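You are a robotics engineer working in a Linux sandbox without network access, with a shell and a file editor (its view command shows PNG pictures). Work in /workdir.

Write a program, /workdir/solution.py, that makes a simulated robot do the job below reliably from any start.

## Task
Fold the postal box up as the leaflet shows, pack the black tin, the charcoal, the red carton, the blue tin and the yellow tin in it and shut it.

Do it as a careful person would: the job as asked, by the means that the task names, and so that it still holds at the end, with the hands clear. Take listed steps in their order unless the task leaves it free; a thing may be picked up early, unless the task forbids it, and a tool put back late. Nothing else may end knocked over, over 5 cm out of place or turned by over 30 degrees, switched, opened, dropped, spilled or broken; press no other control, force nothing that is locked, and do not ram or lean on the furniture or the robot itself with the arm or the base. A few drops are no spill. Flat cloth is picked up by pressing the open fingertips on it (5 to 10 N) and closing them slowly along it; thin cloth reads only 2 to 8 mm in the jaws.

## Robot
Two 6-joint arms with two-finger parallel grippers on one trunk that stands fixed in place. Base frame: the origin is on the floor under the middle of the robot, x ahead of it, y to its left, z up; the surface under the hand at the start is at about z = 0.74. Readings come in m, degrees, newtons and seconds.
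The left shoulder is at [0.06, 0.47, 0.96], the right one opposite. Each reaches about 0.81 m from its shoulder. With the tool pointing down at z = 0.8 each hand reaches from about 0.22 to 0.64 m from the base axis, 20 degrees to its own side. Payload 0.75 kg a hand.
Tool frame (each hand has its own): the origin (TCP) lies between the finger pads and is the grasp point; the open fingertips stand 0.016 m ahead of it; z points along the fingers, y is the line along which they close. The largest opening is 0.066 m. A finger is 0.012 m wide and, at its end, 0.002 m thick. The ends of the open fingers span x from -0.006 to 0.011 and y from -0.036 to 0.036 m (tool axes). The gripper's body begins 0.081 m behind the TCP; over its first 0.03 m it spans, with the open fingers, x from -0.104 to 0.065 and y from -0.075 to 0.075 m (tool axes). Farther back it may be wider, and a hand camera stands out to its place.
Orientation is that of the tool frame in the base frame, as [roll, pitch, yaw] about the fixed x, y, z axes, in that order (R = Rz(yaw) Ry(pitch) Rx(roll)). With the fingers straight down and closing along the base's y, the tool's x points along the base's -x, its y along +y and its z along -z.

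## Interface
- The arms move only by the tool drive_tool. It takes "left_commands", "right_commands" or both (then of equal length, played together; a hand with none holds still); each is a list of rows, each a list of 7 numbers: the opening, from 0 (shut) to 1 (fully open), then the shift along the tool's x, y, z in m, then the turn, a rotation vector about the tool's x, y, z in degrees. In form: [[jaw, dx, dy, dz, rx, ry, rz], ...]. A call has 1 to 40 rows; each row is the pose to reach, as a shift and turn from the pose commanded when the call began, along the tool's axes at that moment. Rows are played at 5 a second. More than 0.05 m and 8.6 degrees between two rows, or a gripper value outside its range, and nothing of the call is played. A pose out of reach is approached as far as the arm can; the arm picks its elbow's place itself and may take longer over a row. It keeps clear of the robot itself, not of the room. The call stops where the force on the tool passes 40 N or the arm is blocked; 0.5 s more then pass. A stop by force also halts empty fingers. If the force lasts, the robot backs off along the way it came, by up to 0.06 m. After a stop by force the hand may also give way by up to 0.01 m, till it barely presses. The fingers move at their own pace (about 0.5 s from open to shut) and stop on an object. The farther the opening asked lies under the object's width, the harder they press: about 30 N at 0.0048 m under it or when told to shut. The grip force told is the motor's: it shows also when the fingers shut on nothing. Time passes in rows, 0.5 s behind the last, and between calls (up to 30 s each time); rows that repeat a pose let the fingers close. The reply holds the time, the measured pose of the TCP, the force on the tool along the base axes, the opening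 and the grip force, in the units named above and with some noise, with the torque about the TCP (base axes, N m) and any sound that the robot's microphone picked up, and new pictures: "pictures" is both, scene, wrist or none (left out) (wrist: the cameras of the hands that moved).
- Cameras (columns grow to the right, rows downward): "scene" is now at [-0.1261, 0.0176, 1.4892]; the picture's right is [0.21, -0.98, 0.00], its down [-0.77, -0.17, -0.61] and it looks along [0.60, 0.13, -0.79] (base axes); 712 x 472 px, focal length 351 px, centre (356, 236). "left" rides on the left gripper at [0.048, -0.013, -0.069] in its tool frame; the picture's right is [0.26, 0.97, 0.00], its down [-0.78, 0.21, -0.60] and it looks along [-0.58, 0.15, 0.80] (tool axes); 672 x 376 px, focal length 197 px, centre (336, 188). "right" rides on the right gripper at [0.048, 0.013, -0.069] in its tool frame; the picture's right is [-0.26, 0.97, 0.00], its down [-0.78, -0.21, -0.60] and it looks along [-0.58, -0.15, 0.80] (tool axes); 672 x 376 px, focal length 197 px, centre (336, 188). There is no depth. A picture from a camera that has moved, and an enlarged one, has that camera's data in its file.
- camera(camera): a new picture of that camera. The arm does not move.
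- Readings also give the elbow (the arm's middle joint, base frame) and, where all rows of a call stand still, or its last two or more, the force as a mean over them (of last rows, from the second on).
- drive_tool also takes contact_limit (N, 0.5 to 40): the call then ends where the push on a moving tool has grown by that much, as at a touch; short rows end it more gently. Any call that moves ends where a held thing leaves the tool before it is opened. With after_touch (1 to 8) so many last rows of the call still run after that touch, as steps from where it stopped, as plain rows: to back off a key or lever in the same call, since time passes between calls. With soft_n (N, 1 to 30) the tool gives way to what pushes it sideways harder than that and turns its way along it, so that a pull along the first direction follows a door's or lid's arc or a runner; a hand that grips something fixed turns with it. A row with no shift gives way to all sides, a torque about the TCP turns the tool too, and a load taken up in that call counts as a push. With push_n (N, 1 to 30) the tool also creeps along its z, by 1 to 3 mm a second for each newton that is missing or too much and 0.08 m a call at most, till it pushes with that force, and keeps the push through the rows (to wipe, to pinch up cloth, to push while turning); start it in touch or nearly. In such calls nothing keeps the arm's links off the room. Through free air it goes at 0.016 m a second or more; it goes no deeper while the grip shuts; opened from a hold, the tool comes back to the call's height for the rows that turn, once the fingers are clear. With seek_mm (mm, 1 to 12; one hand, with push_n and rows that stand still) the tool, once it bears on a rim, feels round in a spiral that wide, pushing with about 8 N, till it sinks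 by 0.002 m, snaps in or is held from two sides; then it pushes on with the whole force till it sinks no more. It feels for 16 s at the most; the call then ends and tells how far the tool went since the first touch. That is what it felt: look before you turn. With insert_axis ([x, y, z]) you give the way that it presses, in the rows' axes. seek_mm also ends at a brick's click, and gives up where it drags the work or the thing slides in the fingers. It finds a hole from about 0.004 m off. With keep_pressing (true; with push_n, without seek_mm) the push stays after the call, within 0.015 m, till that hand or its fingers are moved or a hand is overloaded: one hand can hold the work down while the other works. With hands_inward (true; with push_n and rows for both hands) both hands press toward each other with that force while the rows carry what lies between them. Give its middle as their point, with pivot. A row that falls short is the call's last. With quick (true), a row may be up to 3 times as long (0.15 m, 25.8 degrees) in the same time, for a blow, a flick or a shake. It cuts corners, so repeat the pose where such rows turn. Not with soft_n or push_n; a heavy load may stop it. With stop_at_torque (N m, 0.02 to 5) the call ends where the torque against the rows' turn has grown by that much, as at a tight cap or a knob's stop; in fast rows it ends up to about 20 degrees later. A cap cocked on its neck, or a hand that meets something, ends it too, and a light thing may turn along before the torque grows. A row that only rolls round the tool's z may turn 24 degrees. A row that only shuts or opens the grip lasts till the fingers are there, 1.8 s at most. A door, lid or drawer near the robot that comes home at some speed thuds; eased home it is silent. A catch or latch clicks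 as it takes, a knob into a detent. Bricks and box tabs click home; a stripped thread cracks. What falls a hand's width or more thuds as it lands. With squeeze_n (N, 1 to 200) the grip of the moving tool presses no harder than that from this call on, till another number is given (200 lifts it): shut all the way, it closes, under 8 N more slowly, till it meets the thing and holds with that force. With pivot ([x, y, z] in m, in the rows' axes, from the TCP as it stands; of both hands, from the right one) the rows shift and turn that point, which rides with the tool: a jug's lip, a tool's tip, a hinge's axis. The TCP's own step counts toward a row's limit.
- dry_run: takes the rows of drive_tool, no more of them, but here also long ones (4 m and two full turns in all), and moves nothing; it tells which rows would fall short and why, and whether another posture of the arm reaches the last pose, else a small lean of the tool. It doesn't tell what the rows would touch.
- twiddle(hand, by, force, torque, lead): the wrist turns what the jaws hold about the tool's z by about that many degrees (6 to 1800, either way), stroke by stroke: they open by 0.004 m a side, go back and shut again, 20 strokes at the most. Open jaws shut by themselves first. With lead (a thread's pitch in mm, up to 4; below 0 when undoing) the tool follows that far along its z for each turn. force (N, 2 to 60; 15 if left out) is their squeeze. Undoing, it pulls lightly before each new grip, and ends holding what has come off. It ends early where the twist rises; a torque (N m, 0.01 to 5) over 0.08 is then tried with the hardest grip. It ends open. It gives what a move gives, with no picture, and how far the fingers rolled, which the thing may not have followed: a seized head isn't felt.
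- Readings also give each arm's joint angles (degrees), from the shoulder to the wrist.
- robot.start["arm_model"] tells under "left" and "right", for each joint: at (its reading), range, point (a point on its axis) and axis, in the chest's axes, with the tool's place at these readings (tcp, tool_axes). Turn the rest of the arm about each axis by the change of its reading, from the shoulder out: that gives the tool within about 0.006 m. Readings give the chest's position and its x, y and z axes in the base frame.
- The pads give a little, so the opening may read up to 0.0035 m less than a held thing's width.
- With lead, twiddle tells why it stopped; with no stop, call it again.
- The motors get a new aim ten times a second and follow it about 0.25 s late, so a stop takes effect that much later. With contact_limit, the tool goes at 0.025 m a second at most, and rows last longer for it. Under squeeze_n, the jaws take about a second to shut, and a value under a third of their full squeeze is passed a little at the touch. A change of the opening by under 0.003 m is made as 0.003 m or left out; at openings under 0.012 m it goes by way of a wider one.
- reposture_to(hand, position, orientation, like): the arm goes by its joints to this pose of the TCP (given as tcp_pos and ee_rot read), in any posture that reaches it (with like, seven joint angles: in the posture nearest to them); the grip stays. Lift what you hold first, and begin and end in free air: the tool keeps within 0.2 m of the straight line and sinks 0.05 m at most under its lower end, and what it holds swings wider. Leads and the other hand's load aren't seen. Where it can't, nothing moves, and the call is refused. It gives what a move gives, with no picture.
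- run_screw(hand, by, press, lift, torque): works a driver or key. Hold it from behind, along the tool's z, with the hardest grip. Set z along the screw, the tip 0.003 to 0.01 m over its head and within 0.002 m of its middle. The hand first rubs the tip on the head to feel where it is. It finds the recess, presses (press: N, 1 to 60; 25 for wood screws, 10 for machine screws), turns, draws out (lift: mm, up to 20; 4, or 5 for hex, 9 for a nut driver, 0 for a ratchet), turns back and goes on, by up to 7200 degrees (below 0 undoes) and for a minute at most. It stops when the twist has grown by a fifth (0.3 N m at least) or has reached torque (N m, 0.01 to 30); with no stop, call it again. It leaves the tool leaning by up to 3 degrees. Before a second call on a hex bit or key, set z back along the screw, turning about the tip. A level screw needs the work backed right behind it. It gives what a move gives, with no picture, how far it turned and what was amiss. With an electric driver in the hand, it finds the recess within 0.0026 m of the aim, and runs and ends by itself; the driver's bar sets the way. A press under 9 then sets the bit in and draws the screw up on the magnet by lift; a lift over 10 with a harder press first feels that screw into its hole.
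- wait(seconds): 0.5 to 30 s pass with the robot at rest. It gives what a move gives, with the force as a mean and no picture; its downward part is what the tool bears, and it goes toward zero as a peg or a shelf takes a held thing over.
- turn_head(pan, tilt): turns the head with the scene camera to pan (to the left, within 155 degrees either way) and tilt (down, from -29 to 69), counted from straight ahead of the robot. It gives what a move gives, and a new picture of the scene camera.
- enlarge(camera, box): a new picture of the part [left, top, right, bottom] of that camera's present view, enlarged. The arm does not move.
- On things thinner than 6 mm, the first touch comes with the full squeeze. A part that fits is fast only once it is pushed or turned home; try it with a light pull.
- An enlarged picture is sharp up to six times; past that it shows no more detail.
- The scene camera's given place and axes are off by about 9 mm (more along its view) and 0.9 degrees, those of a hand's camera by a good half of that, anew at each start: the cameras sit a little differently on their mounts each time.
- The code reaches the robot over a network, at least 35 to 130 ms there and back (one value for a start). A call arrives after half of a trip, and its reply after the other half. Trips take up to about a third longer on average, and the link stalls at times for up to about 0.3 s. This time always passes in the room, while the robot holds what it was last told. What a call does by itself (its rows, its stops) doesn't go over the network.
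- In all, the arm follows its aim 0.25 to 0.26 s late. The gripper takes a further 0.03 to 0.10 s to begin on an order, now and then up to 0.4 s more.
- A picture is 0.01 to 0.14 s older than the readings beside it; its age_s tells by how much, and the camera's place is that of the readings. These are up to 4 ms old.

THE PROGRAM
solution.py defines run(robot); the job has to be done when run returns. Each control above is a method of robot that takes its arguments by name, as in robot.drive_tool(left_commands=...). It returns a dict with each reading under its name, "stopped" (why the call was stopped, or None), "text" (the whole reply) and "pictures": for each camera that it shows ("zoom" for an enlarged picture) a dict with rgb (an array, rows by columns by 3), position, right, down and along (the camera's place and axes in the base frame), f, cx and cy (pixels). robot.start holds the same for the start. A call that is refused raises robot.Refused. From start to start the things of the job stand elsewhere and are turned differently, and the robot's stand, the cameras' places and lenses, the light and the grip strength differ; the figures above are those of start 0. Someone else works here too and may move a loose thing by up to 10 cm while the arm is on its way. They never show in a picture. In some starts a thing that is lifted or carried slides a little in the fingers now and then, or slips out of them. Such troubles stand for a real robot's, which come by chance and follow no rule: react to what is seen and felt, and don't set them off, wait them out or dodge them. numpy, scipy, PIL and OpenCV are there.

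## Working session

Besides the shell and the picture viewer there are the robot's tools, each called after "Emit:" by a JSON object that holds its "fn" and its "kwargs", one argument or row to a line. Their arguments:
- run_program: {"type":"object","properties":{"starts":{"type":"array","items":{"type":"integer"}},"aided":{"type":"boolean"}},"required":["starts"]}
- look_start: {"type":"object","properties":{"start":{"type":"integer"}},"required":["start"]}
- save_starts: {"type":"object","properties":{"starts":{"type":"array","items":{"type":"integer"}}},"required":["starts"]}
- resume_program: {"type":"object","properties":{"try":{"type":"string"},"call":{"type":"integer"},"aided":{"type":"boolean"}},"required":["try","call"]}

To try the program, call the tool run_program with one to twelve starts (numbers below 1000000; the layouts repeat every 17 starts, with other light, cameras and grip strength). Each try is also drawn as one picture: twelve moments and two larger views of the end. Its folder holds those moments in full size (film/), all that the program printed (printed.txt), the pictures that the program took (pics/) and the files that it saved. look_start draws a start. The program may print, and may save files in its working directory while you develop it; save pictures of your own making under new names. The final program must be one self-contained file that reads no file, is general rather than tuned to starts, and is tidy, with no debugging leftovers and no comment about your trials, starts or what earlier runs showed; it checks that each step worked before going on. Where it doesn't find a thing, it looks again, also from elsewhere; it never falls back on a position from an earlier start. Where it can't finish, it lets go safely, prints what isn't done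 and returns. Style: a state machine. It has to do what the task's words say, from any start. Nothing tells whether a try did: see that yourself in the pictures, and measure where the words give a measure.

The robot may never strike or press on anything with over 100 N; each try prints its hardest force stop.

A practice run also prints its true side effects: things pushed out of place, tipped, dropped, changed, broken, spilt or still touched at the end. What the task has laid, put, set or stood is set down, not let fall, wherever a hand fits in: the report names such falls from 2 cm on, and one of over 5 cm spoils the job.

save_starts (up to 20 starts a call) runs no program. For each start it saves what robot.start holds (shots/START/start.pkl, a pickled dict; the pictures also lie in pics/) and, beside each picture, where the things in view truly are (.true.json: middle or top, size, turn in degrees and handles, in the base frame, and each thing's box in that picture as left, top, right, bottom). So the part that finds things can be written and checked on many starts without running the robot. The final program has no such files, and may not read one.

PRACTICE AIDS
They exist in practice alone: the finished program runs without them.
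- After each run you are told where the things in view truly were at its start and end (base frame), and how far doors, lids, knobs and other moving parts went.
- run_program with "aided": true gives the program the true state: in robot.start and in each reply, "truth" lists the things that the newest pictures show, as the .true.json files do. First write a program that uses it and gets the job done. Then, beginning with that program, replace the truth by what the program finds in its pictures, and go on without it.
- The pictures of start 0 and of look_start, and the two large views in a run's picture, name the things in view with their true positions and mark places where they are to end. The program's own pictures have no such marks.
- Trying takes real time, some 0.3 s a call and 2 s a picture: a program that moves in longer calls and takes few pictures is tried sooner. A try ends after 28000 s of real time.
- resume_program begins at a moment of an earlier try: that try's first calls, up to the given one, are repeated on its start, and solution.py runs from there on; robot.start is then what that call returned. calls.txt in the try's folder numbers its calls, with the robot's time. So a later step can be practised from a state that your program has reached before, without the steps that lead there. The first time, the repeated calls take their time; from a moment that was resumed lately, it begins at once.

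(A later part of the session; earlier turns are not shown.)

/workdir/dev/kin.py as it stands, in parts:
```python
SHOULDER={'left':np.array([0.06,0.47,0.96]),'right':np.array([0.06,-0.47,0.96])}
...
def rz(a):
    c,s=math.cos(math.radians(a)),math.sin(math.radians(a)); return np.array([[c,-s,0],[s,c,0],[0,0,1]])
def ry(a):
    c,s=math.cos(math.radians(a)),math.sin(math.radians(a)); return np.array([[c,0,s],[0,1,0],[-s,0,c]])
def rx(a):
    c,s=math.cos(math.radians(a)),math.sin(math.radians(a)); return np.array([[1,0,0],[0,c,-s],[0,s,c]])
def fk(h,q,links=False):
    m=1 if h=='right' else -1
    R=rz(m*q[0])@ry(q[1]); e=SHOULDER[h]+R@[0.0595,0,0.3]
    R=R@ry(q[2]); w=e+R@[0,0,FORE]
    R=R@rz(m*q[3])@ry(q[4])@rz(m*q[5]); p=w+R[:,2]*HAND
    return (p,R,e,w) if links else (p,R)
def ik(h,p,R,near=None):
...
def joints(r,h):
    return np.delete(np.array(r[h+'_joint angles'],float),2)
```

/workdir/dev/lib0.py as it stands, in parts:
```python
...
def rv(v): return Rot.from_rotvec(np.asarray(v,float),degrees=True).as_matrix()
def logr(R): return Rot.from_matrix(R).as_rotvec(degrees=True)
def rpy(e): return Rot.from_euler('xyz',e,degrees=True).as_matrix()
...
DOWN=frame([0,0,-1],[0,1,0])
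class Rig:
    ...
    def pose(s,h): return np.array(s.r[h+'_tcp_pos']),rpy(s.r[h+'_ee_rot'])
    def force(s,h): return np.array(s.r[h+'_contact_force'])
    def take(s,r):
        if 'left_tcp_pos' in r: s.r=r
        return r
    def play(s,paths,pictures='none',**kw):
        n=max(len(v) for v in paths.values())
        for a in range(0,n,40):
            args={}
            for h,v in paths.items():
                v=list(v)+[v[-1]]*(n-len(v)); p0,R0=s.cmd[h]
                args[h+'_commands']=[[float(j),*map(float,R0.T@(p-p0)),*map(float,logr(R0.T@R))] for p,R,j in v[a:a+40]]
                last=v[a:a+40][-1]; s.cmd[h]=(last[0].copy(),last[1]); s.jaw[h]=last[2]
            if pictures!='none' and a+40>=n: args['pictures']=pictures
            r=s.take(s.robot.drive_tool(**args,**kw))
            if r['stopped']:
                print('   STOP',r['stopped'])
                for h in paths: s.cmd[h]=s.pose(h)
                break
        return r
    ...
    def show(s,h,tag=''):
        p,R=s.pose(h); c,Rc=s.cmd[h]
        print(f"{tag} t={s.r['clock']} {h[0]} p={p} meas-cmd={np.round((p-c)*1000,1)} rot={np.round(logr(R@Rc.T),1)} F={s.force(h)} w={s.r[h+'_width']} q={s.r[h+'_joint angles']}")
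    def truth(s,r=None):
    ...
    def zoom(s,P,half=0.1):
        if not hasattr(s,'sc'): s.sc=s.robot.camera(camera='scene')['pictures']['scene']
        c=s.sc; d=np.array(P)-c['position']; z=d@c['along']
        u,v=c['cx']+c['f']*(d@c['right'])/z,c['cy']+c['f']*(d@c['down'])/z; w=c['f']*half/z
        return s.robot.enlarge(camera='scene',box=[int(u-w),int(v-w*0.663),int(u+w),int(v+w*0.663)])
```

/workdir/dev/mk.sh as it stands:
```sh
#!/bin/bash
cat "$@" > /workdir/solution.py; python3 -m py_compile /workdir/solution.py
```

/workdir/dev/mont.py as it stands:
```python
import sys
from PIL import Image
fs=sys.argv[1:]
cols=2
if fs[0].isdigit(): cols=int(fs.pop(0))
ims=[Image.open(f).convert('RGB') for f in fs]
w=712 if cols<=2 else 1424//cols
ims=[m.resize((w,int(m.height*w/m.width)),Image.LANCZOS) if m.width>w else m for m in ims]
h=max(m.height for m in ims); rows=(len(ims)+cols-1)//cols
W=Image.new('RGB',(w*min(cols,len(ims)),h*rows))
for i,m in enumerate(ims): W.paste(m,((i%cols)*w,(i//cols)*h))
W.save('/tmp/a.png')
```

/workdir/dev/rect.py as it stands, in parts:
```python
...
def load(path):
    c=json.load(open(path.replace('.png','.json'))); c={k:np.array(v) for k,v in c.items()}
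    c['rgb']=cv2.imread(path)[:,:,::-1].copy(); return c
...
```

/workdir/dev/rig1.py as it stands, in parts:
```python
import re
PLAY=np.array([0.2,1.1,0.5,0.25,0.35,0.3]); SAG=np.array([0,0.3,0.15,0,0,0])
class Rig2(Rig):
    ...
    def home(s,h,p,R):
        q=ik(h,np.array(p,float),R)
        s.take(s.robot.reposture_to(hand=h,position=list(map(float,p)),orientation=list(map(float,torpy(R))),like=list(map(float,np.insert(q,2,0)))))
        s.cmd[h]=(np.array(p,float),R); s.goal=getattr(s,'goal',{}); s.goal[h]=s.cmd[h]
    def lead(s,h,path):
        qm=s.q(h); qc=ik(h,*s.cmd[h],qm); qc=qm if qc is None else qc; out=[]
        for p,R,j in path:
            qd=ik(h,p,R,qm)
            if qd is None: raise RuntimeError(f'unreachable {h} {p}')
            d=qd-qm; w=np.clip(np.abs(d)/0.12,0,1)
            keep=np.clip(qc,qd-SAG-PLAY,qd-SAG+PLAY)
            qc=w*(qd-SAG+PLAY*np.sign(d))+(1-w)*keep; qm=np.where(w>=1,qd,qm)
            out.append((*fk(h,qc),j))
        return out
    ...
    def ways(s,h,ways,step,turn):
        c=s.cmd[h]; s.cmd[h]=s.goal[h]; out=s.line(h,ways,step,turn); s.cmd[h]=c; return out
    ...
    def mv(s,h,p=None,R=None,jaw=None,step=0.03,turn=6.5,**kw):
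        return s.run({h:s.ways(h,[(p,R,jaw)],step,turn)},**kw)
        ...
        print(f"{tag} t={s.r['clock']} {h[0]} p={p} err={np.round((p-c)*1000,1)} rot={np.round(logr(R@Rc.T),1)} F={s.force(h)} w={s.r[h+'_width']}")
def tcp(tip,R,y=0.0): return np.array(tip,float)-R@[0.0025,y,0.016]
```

View /tmp/a.png

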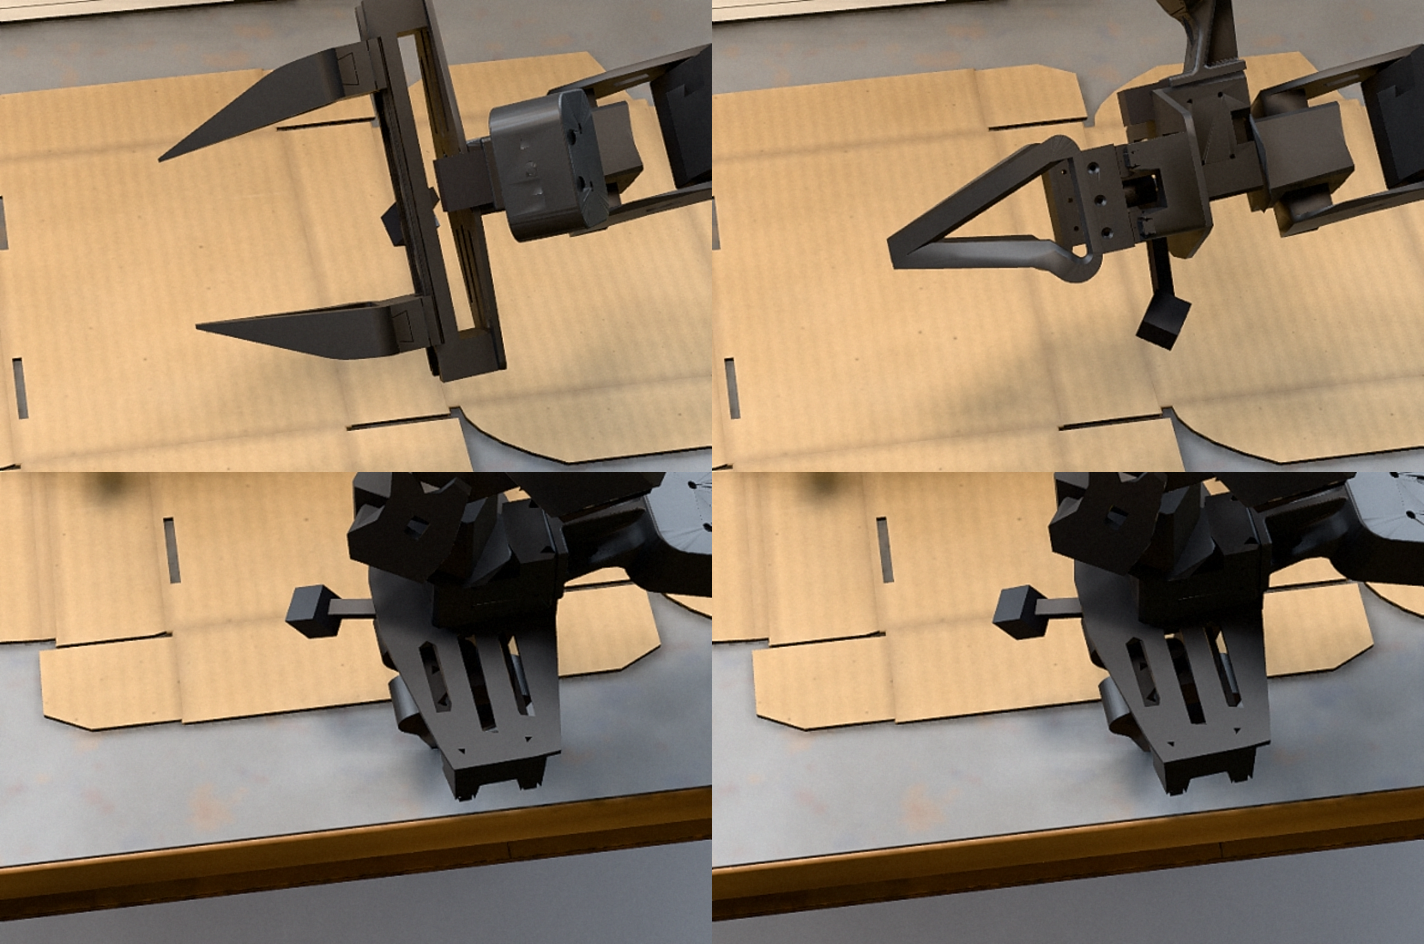

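```bash
cd /workdir; cat >> dev/kin.py <<'EOF'
def jac(h,q):
    p,R=fk(h,q); J=np.zeros((6,6))
    for k in range(6):
        d=np.zeros(6); d[k]=0.01; p1,R1=fk(h,q+d)
        J[:3,k]=(p1-p)/math.radians(0.01); J[3:,k]=logr(R1@R.T)/0.01
    return J
EOF
cat > /tmp/t2.py <<'EOF'
exec(open('dev/lib0.py').read());exec(open('dev/kin.py').read())
np.set_printoptions(precision=2)
L=pickle.load(open('runs/004_start2/log.pkl','rb'))
for h in ('right','left'):
    E=[];T=[];Q=[]
    for c,r in L:
        qm=ik(h,np.array(r[h+'_tcp_pos']),rpy(r[h+'_ee_rot']),joints(r,h)); qc=ik(h,*c[h],qm)
        if qc is None: continue
        E.append(qm-qc); T.append(jac(h,qm).T@np.r_[r[h+'_contact_force'],r[h+'_wrist_torque']]);Q.append(qm)
    E=np.array(E);T=np.array(T)
    for k in range(6):
        a,b=np.polyfit(np.radians(E[:,k]),T[:,k],1); print(h,k,'kp',round(a,1),'tau0',round(b,2),'corr',np.corrcoef(E[:,k],T[:,k])[0,1].round(2),'err pct',np.percentile(E[:,k],[10,50,90]),'tau pct',np.percentile(T[:,k],[10,50,90]))
EOF
python3 /tmp/t2.py
```

```text
right 0 kp 68.4 tau0 0.17 corr 0.56 err pct [-0.3  -0.06  0.12] tau pct [-0.35  0.1   0.58]
right 1 kp 45.8 tau0 0.28 corr 0.65 err pct [-0.82  0.09  1.58] tau pct [-1.09  0.52  2.38]
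right 2 kp 210.7 tau0 -0.29 corr 0.76 err pct [-0.4   0.19  0.66] tau pct [-2.31  0.55  2.99]
right 3 kp 7.6 tau0 -0.1 corr 0.23 err pct [0.27 0.57 1.07] tau pct [-0.22  0.02  0.17]
right 4 kp 41.4 tau0 0.02 corr 0.19 err pct [-0.35  0.03  0.41] tau pct [-1.52 -0.1   1.72]
right 5 kp 2.1 tau0 0.01 corr 0.27 err pct [-0.74 -0.46 -0.07] tau pct [-0.05 -0.01  0.05]
left 0 kp 59.3 tau0 0.12 corr 0.29 err pct [-0.23  0.05  0.24] tau pct [-0.7   0.02  1.07]
left 1 kp 58.9 tau0 0.02 corr 0.71 err pct [-0.74  0.32  1.8 ] tau pct [-1.45  0.45  2.63]
left 2 kp 216.5 tau0 -0.05 corr 0.84 err pct [-0.48  0.16  0.68] tau pct [-2.38  0.76  2.92]
left 3 kp -0.3 tau0 -0.09 corr -0.01 err pct [-0.82 -0.42 -0.04] tau pct [-0.51 -0.09  0.35]
left 4 kp 28.8 tau0 0.11 corr 0.15 err pct [-0.49  0.06  0.44] tau pct [-1.58  0.19  1.95]
left 5 kp 2.6 tau0 -0.02 corr 0.31 err pct [-0.26  0.13  0.43] tau pct [-0.07 -0.02  0.05]
```

```bash
cd /workdir; cat > dev/e5.py <<'EOF'
def run(robot):
    g=Rig2(robot); log=[]
    base={'right':[([0.30,-0.15,0.86],DOWN),([0.54,-0.2,0.86],DOWN),([0.33,-0.4,0.86],DOWN)],
          'left':[([0.35,0.25,0.86],DOWN),([0.52,0.15,0.86],DOWN),([0.42,-0.05,0.86],rv([-40,0,0])@DOWN)]}
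    def note(t): log.append((t,dict(g.cmd),{k:v for k,v in g.r.items() if k!='pictures'}))
    for k in range(3):
        for h in base: g.home(h,*base[h][k])
        note('home')
        q0={h:ik(h,*base[h][k]) for h in base}
        for amp,n in ((1,2),(-1,4),(1,12),(-1,12),(-0.2,3),(0.2,2),(0.6,2),(1,2)):
            paths={}
            for h in base:
                qa=ik(h,*g.cmd[h]); qb=q0[h]+amp*np.array([2,3,2,3,3,3])
                paths[h]=[(*fk(h,qa+(qb-qa)*i/n),1) for i in range(1,n+1)]
            g.play(paths); note(f'{amp} {n}')
    pickle.dump(log,open('log.pkl','wb'))
EOF
dev/mk.sh dev/lib0.py dev/kin.py dev/rig1.py dev/e5.py
cat > /tmp/t2.py <<'EOF'
import sys
exec(open('dev/lib0.py').read());exec(open('dev/kin.py').read())
np.set_printoptions(precision=2,formatter={'float':lambda x:f'{x:5.2f}'})
L=pickle.load(open(sys.argv[1]+'/log.pkl','rb'))
for i,(t,c,r) in enumerate(L):
    s=f'{t:7s}'
    for h in ('right','left'):
        qm=ik(h,np.array(r[h+'_tcp_pos']),rpy(r[h+'_ee_rot']),joints(r,h)); qc=ik(h,*c[h],qm)
        s+=f' {h[0]} {qm-qc}' if qc is not None else 'x'
        if h=='right': s+=f" tau {(jac(h,qm).T@np.r_[r[h+'_contact_force'],r[h+'_wrist_torque']])[[1,2,4]]}"
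    print(s)
EOF
```

```text
(no output)
```

Emit:
{"fn": "run_program", "kwargs": {
  "starts": [2,8]
}}

```text
start 2: the program ran to its end; ended at 49 s after 30 calls; force stops 0; side effects: none; picture: runs/007_start2/film.png
truly, at the start (base frame, m): postal box middle [0.443, -0.089, 0.741], turned -180.0 degrees; black tin middle [0.576, 0.196, 0.758], turned -84.0 degrees; postal box inside top [0.443, -0.091, 0.743], turned -180.0 degrees; charcoal middle [0.501, 0.197, 0.758], turned -91.0 degrees; red carton middle [0.436, 0.198, 0.757], turned -98.0 degrees; blue tin middle [0.371, 0.235, 0.758], turned -91.0 degrees; yellow tin middle [0.34, 0.165, 0.758], turned -91.0 degrees; picture ledge middle [0.505, 0.322, 0.748], turned 0.0 degrees; order board middle [0.456, 0.198, 0.744], turned -91.0 degrees; top rail middle [0.35, 0.4, 0.746], turned -90.0 degrees; easel upright middle [0.506, 0.413, 0.749], turned -90.0 degrees; easel foot middle [0.5, 0.47, 0.766], turned -90.0 degrees; postal box right side middle [0.323, -0.09, 0.741], turned to 0.0 degrees (shut 90.0, open 0.0); postal box right front ear middle [0.322, 0.017, 0.741], turned to -0.0 degrees (shut 90.0, open 0.0); postal box inner wall middle [0.442, 0.071, 0.741], turned to 0.0 degrees (shut 90.0, open 0.0); postal box right back ear middle [0.324, -0.195, 0.741], turned to 0.0 degrees (shut 90.0, open 0.0)
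truly, at the end (base frame, m): postal box middle [0.443, -0.089, 0.741], turned -180.0 degrees; black tin middle [0.576, 0.196, 0.758], turned -84.0 degrees; postal box inside top [0.443, -0.091, 0.743], turned -180.0 degrees; charcoal middle [0.501, 0.197, 0.758], turned -91.0 degrees; red carton middle [0.436, 0.198, 0.757], turned -98.0 degrees; blue tin middle [0.371, 0.235, 0.758], turned -91.0 degrees; yellow tin middle [0.34, 0.165, 0.758], turned -91.0 degrees; postal box right side middle [0.323, -0.09, 0.741], turned to 0.0 degrees (shut 90.0, open 0.0); postal box front wall middle [0.442, 0.017, 0.741], turned to -0.0 degrees (shut 90.0, open 0.0); postal box right front ear middle [0.322, 0.017, 0.741], turned to -0.0 degrees (shut 90.0, open 0.0); postal box wall top middle [0.442, 0.044, 0.741], turned to -0.0 degrees (shut 90.0, open 0.0); postal box right lid wing middle [0.335, -0.299, 0.741], turned to 0.0 degrees (shut 90.0, open 0.0); postal box inner wall middle [0.442, 0.071, 0.741], turned to 0.0 degrees (shut 90.0, open 0.0); postal box back wall middle [0.444, -0.195, 0.741], turned to -0.0 degrees (shut 90.0, open 0.0); postal box right back ear middle [0.324, -0.195, 0.741], turned to 0.0 degrees (shut 90.0, open 0.0); postal box lid flap middle [0.446, -0.391, 0.741], turned to 0.0 degrees (shut 90.0, open 0.0)
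truly, parts that move: postal box right side turns from 90 (shut) to 0 (open) degrees: 0 at the start, 0 to 0 on the way, 0 at the end; postal box right front ear turns from 90 (shut) to 0 (open) degrees: -0 at the start, -0 to -0 on the way, -0 at the end; postal box inner wall turns from 90 (shut) to 0 (open) degrees: 0 at the start, 0 to 0 on the way, 0 at the end; postal box right back ear turns from 90 (shut) to 0 (open) degrees: 0 at the start, 0 to 0 on the way, 0 at the end; postal box right lid wing turns from 90 (shut) to 0 (open) degrees: 0 at the start, 0 to 0 on the way, 0 at the end; postal box back wall turns from 90 (shut) to 0 (open) degrees: -0 at the start, -0 to -0 on the way, -0 at the end; postal box lid turns from 90 (shut) to 0 (open) degrees: 0 at the start, 0 to 0 on the way, 0 at the end; postal box front wall turns from 90 (shut) to 0 (open) degrees: -0 at the start, -0 to -0 on the way, -0 at the end

start 8: the program ran to its end; ended at 51 s after 30 calls; force stops 0; side effects: none; picture: runs/007_start8/film.png
truly, at the start (base frame, m): postal box middle [0.499, -0.282, 0.741], turned -158.0 degrees; black tin middle [0.599, 0.057, 0.758], turned -83.0 degrees; postal box inside top [0.499, -0.284, 0.743], turned -158.0 degrees; charcoal middle [0.524, 0.057, 0.758], turned -91.0 degrees; red carton middle [0.459, 0.058, 0.757], turned -97.0 degrees; blue tin middle [0.394, 0.094, 0.758], turned -90.0 degrees; yellow tin middle [0.364, 0.024, 0.758], turned -90.0 degrees; postal box right front ear middle [0.347, -0.228, 0.741], turned to -0.0 degrees (shut 90.0, open 0.0); postal box wall top middle [0.449, -0.159, 0.741], turned to -0.0 degrees (shut 90.0, open 0.0); postal box front wall middle [0.459, -0.184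, 0.741], turned to -0.0 degrees (shut 90.0, open 0.0); postal box inner wall middle [0.439, -0.134, 0.741], turned to 0.0 degrees (shut 90.0, open 0.0); postal box right side middle [0.387, -0.327, 0.741], turned to 0.0 degrees (shut 90.0, open 0.0); mast knob middle [0.357, 0.715, 0.748], turned -90.0 degrees; picture clamp middle [0.388, 0.633, 0.749], turned -90.0 degrees; ledge peg middle [0.384, 0.56, 0.747], turned -90.0 degrees; postal box left front ear middle [0.57, -0.137, 0.741], turned to -0.0 degrees (shut 90.0, open 0.0)
truly, at the end (base frame, m): postal box middle [0.499, -0.282, 0.741], turned -158.0 degrees; postal box inside top [0.499, -0.284, 0.743], turned -158.0 degrees; charcoal middle [0.524, 0.057, 0.758], turned -91.0 degrees; red carton middle [0.459, 0.058, 0.757], turned -97.0 degrees; blue tin middle [0.394, 0.094, 0.758], turned -90.0 degrees; yellow tin middle [0.364, 0.024, 0.758], turned -90.0 degrees; postal box inner wall middle [0.439, -0.134, 0.741], turned to 0.0 degrees (shut 90.0, open 0.0); postal box right side middle [0.387, -0.327, 0.741], turned to 0.0 degrees (shut 90.0, open 0.0); postal box wall top middle [0.449, -0.159, 0.741], turned to -0.0 degrees (shut 90.0, open 0.0); order board middle [0.479, 0.058, 0.744], turned -90.0 degrees; postal box right back ear middle [0.426, -0.425, 0.741], turned to 0.0 degrees (shut 90.0, open 0.0); postal box front wall middle [0.459, -0.184, 0.741], turned to -0.0 degrees (shut 90.0, open 0.0); postal box right front ear middle [0.347, -0.228, 0.741], turned to -0.0 degrees (shut 90.0, open 0.0); postal box left front ear middle [0.57, -0.137, 0.741], turned to -0.0 degrees (shut 90.0, open 0.0); postal box right lid wing middle [0.475, -0.518, 0.741], turned to 0.0 degrees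 (shut 90.0, open 0.0); postal box back wall middle [0.538, -0.38, 0.741], turned to -0.0 degrees (shut 90.0, open 0.0)
truly, parts that move: postal box right front ear turns from 90 (shut) to 0 (open) degrees: -0 at the start, -0 to -0 on the way, -0 at the end; postal box wall top turns from 90 (shut) to 0 (open) degrees: -0 at the start, -0 to -0 on the way, -0 at the end; postal box front wall turns from 90 (shut) to 0 (open) degrees: -0 at the start, -0 to -0 on the way, -0 at the end; postal box inner wall turns from 90 (shut) to 0 (open) degrees: 0 at the start, 0 to 0 on the way, 0 at the end; postal box right side turns from 90 (shut) to 0 (open) degrees: 0 at the start, 0 to 0 on the way, 0 at the end; postal box left front ear turns from 90 (shut) to 0 (open) degrees: -0 at the start, -0 to -0 on the way, -0 at the end; postal box left side turns from 90 (shut) to 0 (open) degrees: 0 at the start, 0 to 0 on the way, 0 at the end; postal box left back ear turns from 90 (shut) to 0 (open) degrees: 0 at the start, 0 to 0 on the way, 0 at the end
```

```bash
cd /workdir; python3 /tmp/t2.py runs/007_start2; echo; python3 /tmp/t2.py runs/007_start8 | sed -n '10,18p'
```

```text
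home    r [ 0.17  2.18  0.09 -0.05 -0.05 -0.03] tau [ 0.20 -2.85 -1.80] l [-0.07  0.08 -0.31 -0.12  0.43  0.10]
1 2     r [-0.16  0.07 -0.19 -0.31 -0.11 -0.18] tau [-1.16 -0.98 -0.33] l [-0.08 -0.01 -0.33 -0.16 -0.20 -0.12]
-1 4    r [-0.07  2.39  0.47  0.44  0.55 -0.02] tau [ 2.29  1.43  0.25] l [ 0.38  2.18  0.64 -0.00  0.65  0.27]
1 12    r [ 0.01  0.03 -0.20 -0.27 -0.08  0.07] tau [-1.21 -1.06 -0.29] l [-0.12  0.03 -0.15 -0.25 -0.23 -0.02]
-1 12   r [ 0.05  2.28  0.65  0.25  0.50  0.20] tau [ 2.44  1.42  0.17] l [ 0.02  2.15  0.85  0.44  0.23 -0.27]
-0.2 3  r [-0.30 -0.08  0.28 -0.02 -0.53 -0.47] tau [-1.71 -1.65 -0.56] l [-0.27  0.01 -0.30 -0.47  0.03  0.06]
0.2 2   r [-0.14  0.14 -0.00 -0.10 -0.44 -0.03] tau [-0.85 -0.71 -0.25] l [-0.04  0.10 -0.38 -0.17 -0.07 -0.00]
0.6 2   r [-0.08  0.15 -0.04 -0.14 -0.20 -0.02] tau [-0.88 -0.03  0.19] l [-0.19  0.06 -0.30 -0.24 -0.02 -0.31]
1 2     r [-0.21  0.07 -0.17 -0.21 -0.29 -0.38] tau [-1.42 -1.10 -0.27] l [-0.42 -0.18 -0.14 -0.12 -0.28 -0.48]
home    r [ 0.05  0.56  0.33  0.20  0.27  0.00] tau [ 1.11  3.37  2.52] l [ 0.14  0.42  0.80  0.17 -0.11  0.10]
1 2     r [-0.23  0.10  0.29 -0.28 -0.48 -0.43] tau [-1.44 -1.17 -0.48] l [-0.15  0.18  0.22 -0.19 -0.66 -0.20]
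-1 4    r [ 0.09  2.76  1.15  0.41  0.32  0.11] tau [ 2.35  1.01 -0.05] l [ 0.11  2.38  1.78  0.28  0.08  0.15]
1 12    r [-0.11  0.34 -0.12 -0.31 -0.27  0.01] tau [-2.03 -1.52 -0.48] l [-0.08  0.26 -0.02 -0.25 -0.44 -0.01]
-1 12   r [ 0.18  3.18  0.28  0.19  0.30  0.04] tau [ 1.06 -1.56 -1.92] l [ 0.16  2.98  0.68  0.18  0.41  0.10]
-0.2 3  r [-0.22  0.61  0.28 -0.09 -0.52 -0.16] tau [-1.74 -1.88 -1.03] l [-0.13  0.52  0.48 -0.17 -0.71 -0.29]
0.2 2   r [-0.20  0.22  0.01 -0.33 -0.37 -0.26] tau [-2.14 -1.57 -0.52] l [-0.07  0.24  0.06 -0.23 -0.19  0.06]
0.6 2   r [-0.12  0.29  0.08 -0.23 -0.35 -0.04] tau [-1.90 -1.32 -0.30] l [-0.13  0.38  0.21 -0.22 -0.31 -0.11]
1 2     r [-0.22  0.19  0.28 -0.00 -0.37 -0.28] tau [-1.73 -1.18 -0.26] l [-0.24  0.28 -0.01  0.00 -0.42 -0.31]
home    r [ 0.00  1.68  0.02  0.31 -0.00 -0.21] tau [ 0.16 -2.60 -1.47] l [-0.02  2.97 -0.28 -0.89  0.42  0.45]
1 2     r [-0.29 -0.39  0.04 -0.18 -0.32 -0.53] tau [-0.92 -0.97 -0.35] l [-0.13  0.32 -0.15 -0.28 -0.42 -0.09]
-1 4    r [ 0.06  1.93  0.46  0.22  0.51 -0.02] tau [ 1.59  0.78 -0.04] l [ 0.15  3.11  0.76 -0.08  0.42  0.31]
1 12    r [-0.07 -0.11 -0.10 -0.30 -0.33  0.05] tau [-0.87 -0.87 -0.28] l [-0.17  0.36 -0.22 -0.42 -0.23 -0.31]
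-1 12   r [ 0.03  1.72  0.75  0.16  0.23 -0.01] tau [ 2.09  1.50  0.18] l [ 0.06  2.96  0.92  0.35  0.30 -0.00]
-0.2 3  r [-0.11 -0.27  0.02 -0.26 -0.36 -0.03] tau [-1.07 -1.02 -0.32] l [-0.12  0.52  0.75 -0.16 -0.36 -0.16]
0.2 2   r [-0.09 -0.36  0.22 -0.37 -0.46  0.06] tau [-0.75 -1.11 -0.53] l [-0.15  0.33  0.02 -0.38 -0.25 -0.14]
0.6 2   r [-0.07 -0.36  0.21 -0.40 -0.57  0.07] tau [-0.90 -0.74 -0.21] l [-0.24  0.16  0.30 -0.27 -0.52 -0.15]
1 2     r [-0.18 -0.17  0.01 -0.09 -0.43 -0.30] tau [-0.82 -0.99 -0.43] l [-0.29  0.43 -0.15 -0.32 -0.43 -0.18]

home    r [ 0.01  0.46  0.66  0.10 -0.15  0.19] tau [ 1.10  3.49  2.61] l [ 0.17  0.81  0.12  0.12  0.45  0.14]
1 2     r [-0.16  0.17  0.07 -0.07 -0.45 -0.19] tau [-1.39 -1.28 -0.63] l [-0.18  0.43 -0.25 -0.14 -0.22 -0.13]
-1 4    r [ 0.19  2.83  0.94  0.15  0.25  0.57] tau [ 2.74  1.57  0.29] l [ 0.30  2.77  0.80  0.01  0.14  0.58]
1 12    r [-0.07  0.17  0.26 -0.24 -0.41  0.02] tau [-0.81  0.01  0.27] l [-0.13  0.65 -0.14 -0.25 -0.07 -0.01]
-1 12   r [ 0.19  2.79  0.56 -0.05 -0.01  0.21] tau [-0.27 -3.08 -2.66] l [ 0.09  2.87  0.61  0.12  0.28 -0.07]
-0.2 3  r [-0.15  0.48 -0.21 -0.13 -0.21 -0.39] tau [-2.04 -1.59 -0.63] l [-0.20  0.52 -0.12 -0.20 -0.31 -0.16]
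0.2 2   r [-0.09  0.38 -0.07 -0.40 -0.17 -0.04] tau [-1.53 -0.97 -0.28] l [-0.25  0.29  0.11  0.07 -0.38 -0.28]
0.6 2   r [-0.18  0.26  0.03 -0.13 -0.24 -0.41] tau [-1.32 -1.16 -0.56] l [-0.08  0.47 -0.16 -0.34 -0.19 -0.03]
1 2     r [-0.12  0.26  0.01 -0.20 -0.28 -0.23] tau [-1.90 -1.22 -0.29] l [-0.19  0.58 -0.45 -0.18  0.12 -0.15]
```

```bash
cd /workdir; python3 - <<'EOF'
s=open('dev/rig1.py').read()
s=s.replace("PLAY=np.array([0.2,1.1,0.5,0.25,0.35,0.3]); SAG=np.array([0,0.3,0.15,0,0,0])","""def lag(h,q):
    p,R,e,w=fk(h,q,True); r=0.7*np.hypot(*(w-SHOULDER[h])[:2])+0.3*np.hypot(*(p-SHOULDER[h])[:2])
    return np.array([-0.02,0.03+2.85*r,0.3,0,0,0]),np.array([0.13,0.78+0.95*r,0.35,0.25,0.33,0.2])""")
s=s.replace("            d=qd-qm; w=","            SAG,PLAY=lag(h,qd)\n            d=qd-qm; w=")
s=s.replace("def tcp(","""    def touch(s,h,depth=0.03,limit=4):
        p,R=s.cmd[h]; n=int(depth/0.004); a=s.cmd[h]
        r=s.play({h:[(p-[0,0,0.004*k],R,s.jaw[h]) for k in range(1,n+1)]},contact_limit=limit)
        if r['stopped']: s.cmd[h]=(np.array([p[0],p[1],s.pose(h)[0][2]]),R)
        s.goal[h]=s.pose(h); return r
    def nudge(s,h,d,n=2,jaw=None,**kw):
        p,R=s.cmd[h]
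        return s.play({h:[(p+np.array(d)*k/n,R,s.jaw[h] if jaw is None else jaw) for k in range(1,n+1)]},**kw)
def tcp(""")
open('dev/rig1.py','w').write(s)
s=open('dev/lib0.py').read()
s=s.replace("print('   STOP',r['stopped'])","print('   STOP',r['stopped'][:90])")
open('dev/lib0.py','w').write(s)
EOF
cat > dev/e6.py <<'EOF'
def run(robot):
    g=Rig2(robot)
    r=g.take(robot.turn_head(pan=-8,tilt=55)); g.sc=c=r['pictures']['scene']
    g.home('left',[0.40,0.2,0.95],DOWN); g.home('right',[0.33,-0.25,0.95],DOWN)
    RL=rx(-40)@DOWN
    RR=ry(-15)@rz(-90)@DOWN
    sy=-0.033*np.sign(RR[0,1])
    g.run({'left':g.ways('left',[(tcp([0.50,-0.06,0.79],RL),RL,0)],0.03,6.5),'right':g.ways('right',[(tcp([0.288,-0.13,0.79],RR,sy),RR,1)],0.03,6.5)})
    g.show('left');g.show('right')
    g.mv('left',tcp([0.50,-0.06,0.76],RL),step=0.01); g.show('left')
    g.touch('left'); g.show('left')
    g.nudge('left',[0,0,-0.008]); g.show('left')
    g.mv('right',tcp([0.288,-0.13,0.755],RR,sy),step=0.01); g.show('right')
    g.touch('right'); g.show('right')
    g.truth(g.zoom([0.31,-0.1,0.76],0.15))
    g.nudge('right',[0,0,0],n=6,jaw=0,squeeze_n=5,pictures='wrist'); g.show('right'); g.truth()
    p=g.goal['right'][0]
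    for dx,dz in ((0,0.004),(0,0.008),(0,0.015),(0.003,0.025),(0.008,0.035)):
        g.mv('right',p+[dx,0,dz],RR,step=0.003,pictures='wrist'); g.show('right',dz); g.truth()
    g.truth(g.zoom([0.31,-0.1,0.76],0.15))
EOF
dev/mk.sh dev/lib0.py dev/kin.py dev/rig1.py dev/e6.py
```

```text
(no output)
```

Emit:
{"fn": "run_program", "kwargs": {
  "starts": [2],
  "aided": true
}}

```text
start 2: the program ran to its end; ended at 27 s after 17 calls; force stops 0; side effects: none; picture: runs/008_start2/film.png
truly, at the start (base frame, m): postal box middle [0.443, -0.089, 0.741], turned -180.0 degrees; black tin middle [0.576, 0.196, 0.758], turned -84.0 degrees; postal box inside top [0.443, -0.091, 0.743], turned -180.0 degrees; charcoal middle [0.501, 0.197, 0.758], turned -91.0 degrees; red carton middle [0.436, 0.198, 0.757], turned -98.0 degrees; blue tin middle [0.371, 0.235, 0.758], turned -91.0 degrees; yellow tin middle [0.34, 0.165, 0.758], turned -91.0 degrees; picture ledge middle [0.505, 0.322, 0.748], turned 0.0 degrees; order board middle [0.456, 0.198, 0.744], turned -91.0 degrees; top rail middle [0.35, 0.4, 0.746], turned -90.0 degrees; easel upright middle [0.506, 0.413, 0.749], turned -90.0 degrees; easel foot middle [0.5, 0.47, 0.766], turned -90.0 degrees; postal box right side middle [0.323, -0.09, 0.741], turned to 0.0 degrees (shut 90.0, open 0.0); postal box right front ear middle [0.322, 0.017, 0.741], turned to -0.0 degrees (shut 90.0, open 0.0); postal box inner wall middle [0.442, 0.071, 0.741], turned to 0.0 degrees (shut 90.0, open 0.0); postal box right back ear middle [0.324, -0.195, 0.741], turned to 0.0 degrees (shut 90.0, open 0.0)
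truly, at the end (base frame, m): postal box middle [0.447, -0.089, 0.742], turned -180.0 degrees; black tin middle [0.576, 0.196, 0.758], turned -84.0 degrees; postal box inside top [0.447, -0.091, 0.743], turned -180.0 degrees; charcoal middle [0.501, 0.197, 0.758], turned -91.0 degrees; red carton middle [0.436, 0.198, 0.757], turned -98.0 degrees; blue tin middle [0.371, 0.235, 0.758], turned -91.0 degrees; yellow tin middle [0.34, 0.165, 0.758], turned -91.0 degrees; postal box left side middle [0.567, -0.088, 0.742], turned to 0.0 degrees (shut 90.0, open 0.0); postal box right side middle [0.326, -0.09, 0.742], turned to -0.0 degrees (shut 90.0, open 0.0); postal box right back ear middle [0.327, -0.195, 0.742], turned to 0.0 degrees (shut 90.0, open 0.0); postal box front wall middle [0.446, 0.017, 0.742], turned to -0.0 degrees (shut 90.0, open 0.0); postal box left front ear middle [0.566, 0.019, 0.742], turned to 0.0 degrees (shut 90.0, open 0.0); postal box wall top middle [0.446, 0.044, 0.742], turned to -0.0 degrees (shut 90.0, open 0.0); postal box inner wall middle [0.445, 0.071, 0.742], turned to -0.0 degrees (shut 90.0, open 0.0); postal box back wall middle [0.447, -0.195, 0.742], turned to -0.0 degrees (shut 90.0, open 0.0); postal box left back ear middle [0.568, -0.194, 0.742], turned to 0.0 degrees (shut 90.0, open 0.0)
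truly, parts that move: postal box right side turns from 90 (shut) to 0 (open) degrees: 0 at the start, 0 to 0 on the way, -0 at the end; postal box right front ear turns from 90 (shut) to 0 (open) degrees: -0 at the start, -0 to -0 on the way, 0 at the end; postal box inner wall turns from 90 (shut) to 0 (open) degrees: 0 at the start, 0 to 0 on the way, -0 at the end; postal box right back ear turns from 90 (shut) to 0 (open) degrees: 0 at the start, 0 to 0 on the way, 0 at the end; postal box wall top turns from 90 (shut) to 0 (open) degrees: -0 at the start, -0 to -0 on the way, -0 at the end; postal box front wall turns from 90 (shut) to 0 (open) degrees: -0 at the start, -0 to -0 on the way, -0 at the end; postal box right lid wing turns from 90 (shut) to 0 (open) degrees: 0 at the start, 0 to 0 on the way, 0 at the end; postal box lid turns from 90 (shut) to 0 (open) degrees: 0 at the start, 0 to 0 on the way, 0 at the end
 t=7.6 l p=[ 0.5023 -0.0482  0.8   ] err=[-0.2  1.5 -2.3] rot=[ 0.3  0.6 -0. ] F=[-4.7  4.   2.8] w=0.0
 t=7.6 r p=[ 0.3157 -0.1327  0.814 ] err=[-0.  -0.2  0. ] rot=[ 0.  -0.   0.3] F=[-3.6 -7.2  2.4] w=0.066
 t=9.0 l p=[ 0.5021 -0.0492  0.7712] err=[-0.4  0.5 -1.1] rot=[ 0.3 -0.  -0.1] F=[-10.5   9.3   3.8] w=0.0
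   STOP stopped in row 3 (left hand): the force on the tool changed by as much as was asked; the c
 t=10.2 l p=[ 0.5023 -0.0492  0.7674] err=[0. 0. 0.] rot=[0. 0. 0.] F=[ 7.6 -5.2 -2. ] w=0.0
 t=11.2 l p=[ 0.5019 -0.0489  0.7672] err=[-0.4  0.3 -0.2] rot=[0.1 0.3 0.1] F=[-13.4  11.4   1.7] w=0.0
 t=12.6 r p=[ 0.3163 -0.1329  0.7851] err=[ 0.6 -0.4  6.1] rot=[ 0.5 -0.6  0.2] F=[1.3 2.5 4.2] w=0.066
   STOP stopped in row 7 (right hand): the force on the tool changed by as much as was asked; the 
 t=14.6 r p=[ 0.3162 -0.1334  0.7642] err=[0. 0. 0.] rot=[0. 0. 0.] F=[-1.5 -0.5  3.7] w=0.066
   truth: box [0.443, -0.089, 0.741] yaw -180.0 tilt 0
 t=20.5 r p=[ 0.3158 -0.1335  0.7641] err=[-0.4 -0.1 -0.1] rot=[0. 0. 0.] F=[0.4 0.9 0.1] w=0.0005
   truth: box [0.447, -0.089, 0.742] yaw -180.0 tilt 0
0.004 t=21.5 r p=[ 0.3171 -0.1311  0.7759] err=[0.9 2.3 7.7] rot=[ 1.  -0.7 -0. ] F=[-0.8 -0.1 -7.2] w=0.0005
   truth: box [0.447, -0.089, 0.742] yaw -180.0 tilt 0
0.008 t=22.5 r p=[ 0.3174 -0.132   0.7793] err=[1.2 1.4 7.1] rot=[ 0.8 -0.5 -0.1] F=[ 0.   1.2 -7.1] w=0.0005
   truth: box [0.447, -0.089, 0.742] yaw -180.0 tilt 0
0.015 t=23.7 r p=[ 0.3185 -0.1314  0.788 ] err=[2.3 2.  8.8] rot=[ 1.  -0.9 -0.1] F=[ 1.9  2.  -6.4] w=0.0005
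   truth: box [0.447, -0.089, 0.742] yaw -180.0 tilt 0
0.025 t=25.1 r p=[ 0.3203 -0.1316  0.7964] err=[1.1 1.8 7.2] rot=[ 1.  -0.6  0.2] F=[-0.5  0.1 -6.7] w=0.0005
   truth: box [0.447, -0.089, 0.742] yaw -180.0 tilt 0
0.035 t=26.5 r p=[ 0.3248 -0.1315  0.8068] err=[0.6 1.9 7.6] rot=[ 0.8 -0.9 -0.1] F=[-0.8 -0.3 -7.3] w=0.0005
   truth: box [0.447, -0.089, 0.742] yaw -180.0 tilt 0
   truth: box [0.447, -0.089, 0.742] yaw -180.0 tilt 0
```

```bash
cd /workdir; ls runs/008_start2/pics | grep png | tr '\n' ' '; python3 dev/mont.py $(ls runs/008_start2/pics/*zoom.png | head -2) $(ls runs/008_start2/pics/*right.png | sed -n '2p;6p')
```

```text
000_left.png 000_right.png 000_scene.png 001_scene.png 012_zoom.png 013_right.png 015_right.png 016_right.png 017_right.png 018_right.png 019_right.png 021_zoom.png 
```

View /tmp/a.png

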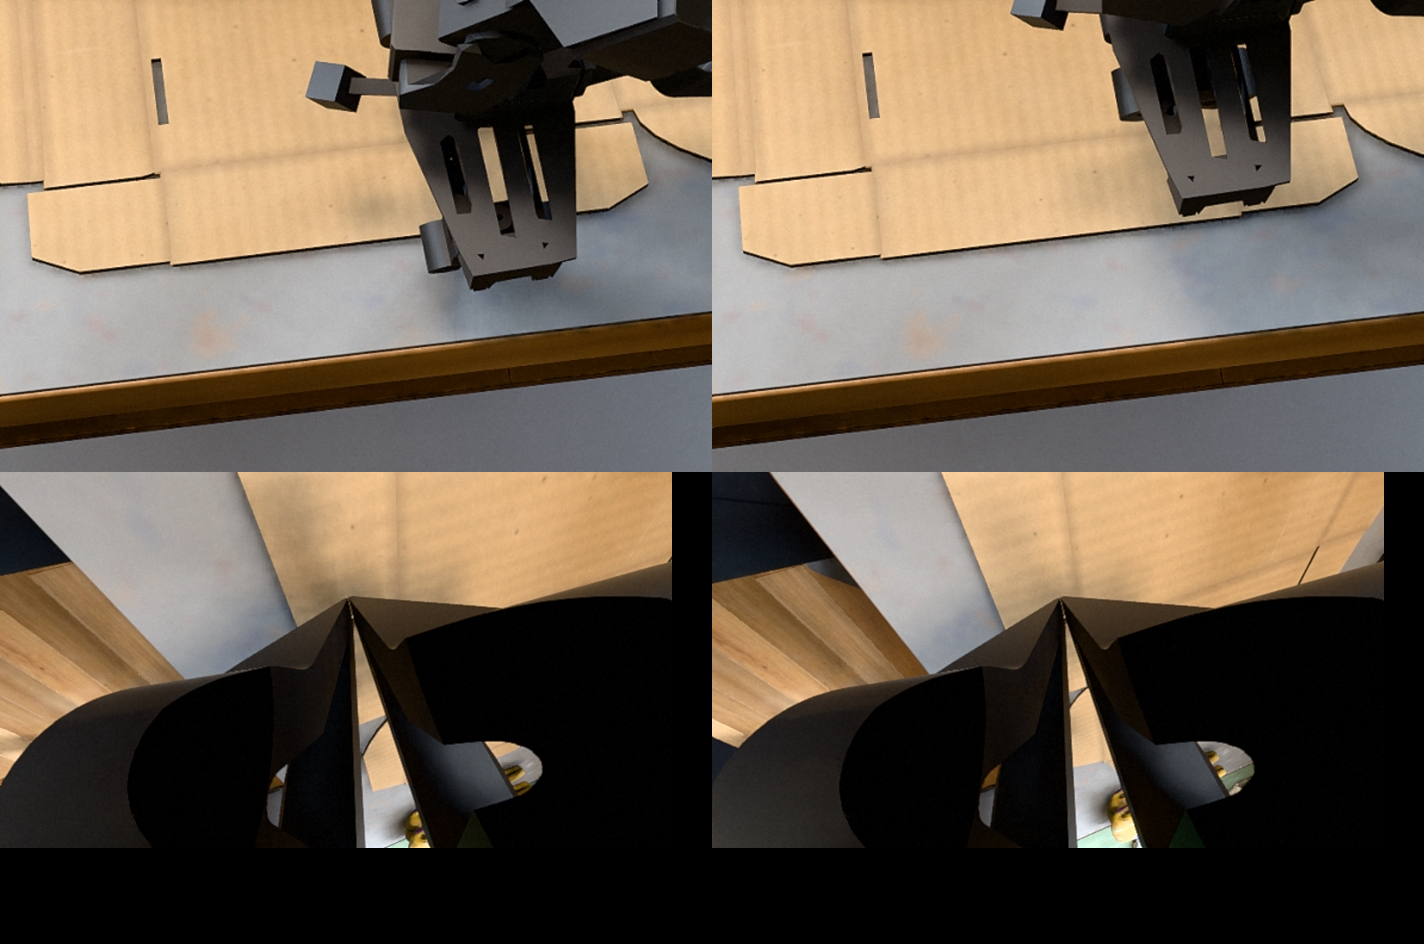

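```bash
cd /workdir; python3 - <<'EOF'
s=open('dev/rig1.py').read()
s=s.replace("    def nudge(","""    def land(s,h,over=0.003,step=0.004):
        p,R=s.goal[h]; p=p.copy()
        for k in range(12):
            z0=s.pose(h)[0][2]; p=p-[0,0,step]
            s.nudge(h,[0,0,-step],n=2); z=s.pose(h)[0][2]
            print('    land',round(z,4),round(z-p[2],4),s.force(h))
            if z-p[2]>over and z0-z<step*0.3: break
        s.goal[h]=s.pose(h)
    def nudge(""")
open('dev/rig1.py','w').write(s)
EOF
cat > dev/e6.py <<'EOF'
def run(robot):
    g=Rig2(robot)
    r=g.take(robot.turn_head(pan=-8,tilt=55)); g.sc=c=r['pictures']['scene']
    g.home('left',[0.40,0.2,0.95],DOWN); g.home('right',[0.33,-0.25,0.95],DOWN)
    RL=rx(-40)@DOWN
    RR=ry(-9)@rz(-90)@DOWN
    sy=-0.033*np.sign(RR[0,1])
    g.run({'left':g.ways('left',[(tcp([0.50,-0.08,0.79],RL),RL,0)],0.03,6.5),'right':g.ways('right',[(tcp([0.292,-0.13,0.79],RR,sy),RR,1)],0.03,6.5)})
    g.mv('left',tcp([0.50,-0.08,0.752],RL),step=0.01); g.show('left')
    g.land('left',0.005); g.show('left')
    g.mv('right',tcp([0.292,-0.13,0.748],RR,sy),step=0.01); g.show('right')
    g.land('right',0.002,0.003); g.show('right')
    g.nudge('right',[0,0,0],n=1,pictures='wrist'); g.truth()
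    g.nudge('right',[0,0,0],n=6,jaw=0,squeeze_n=6,pictures='wrist'); g.show('right'); g.truth()
    p=g.goal['right'][0]
    for dx,dz in ((0,0.004),(0,0.008),(0,0.015),(0.003,0.025),(0.008,0.035)):
        g.mv('right',p+[dx,0,dz],RR,step=0.003,pictures='wrist'); g.show('right',dz); g.truth()
    g.truth(g.zoom([0.31,-0.1,0.76],0.15))
EOF
dev/mk.sh dev/lib0.py dev/kin.py dev/rig1.py dev/e6.py
```

```text
(no output)
```

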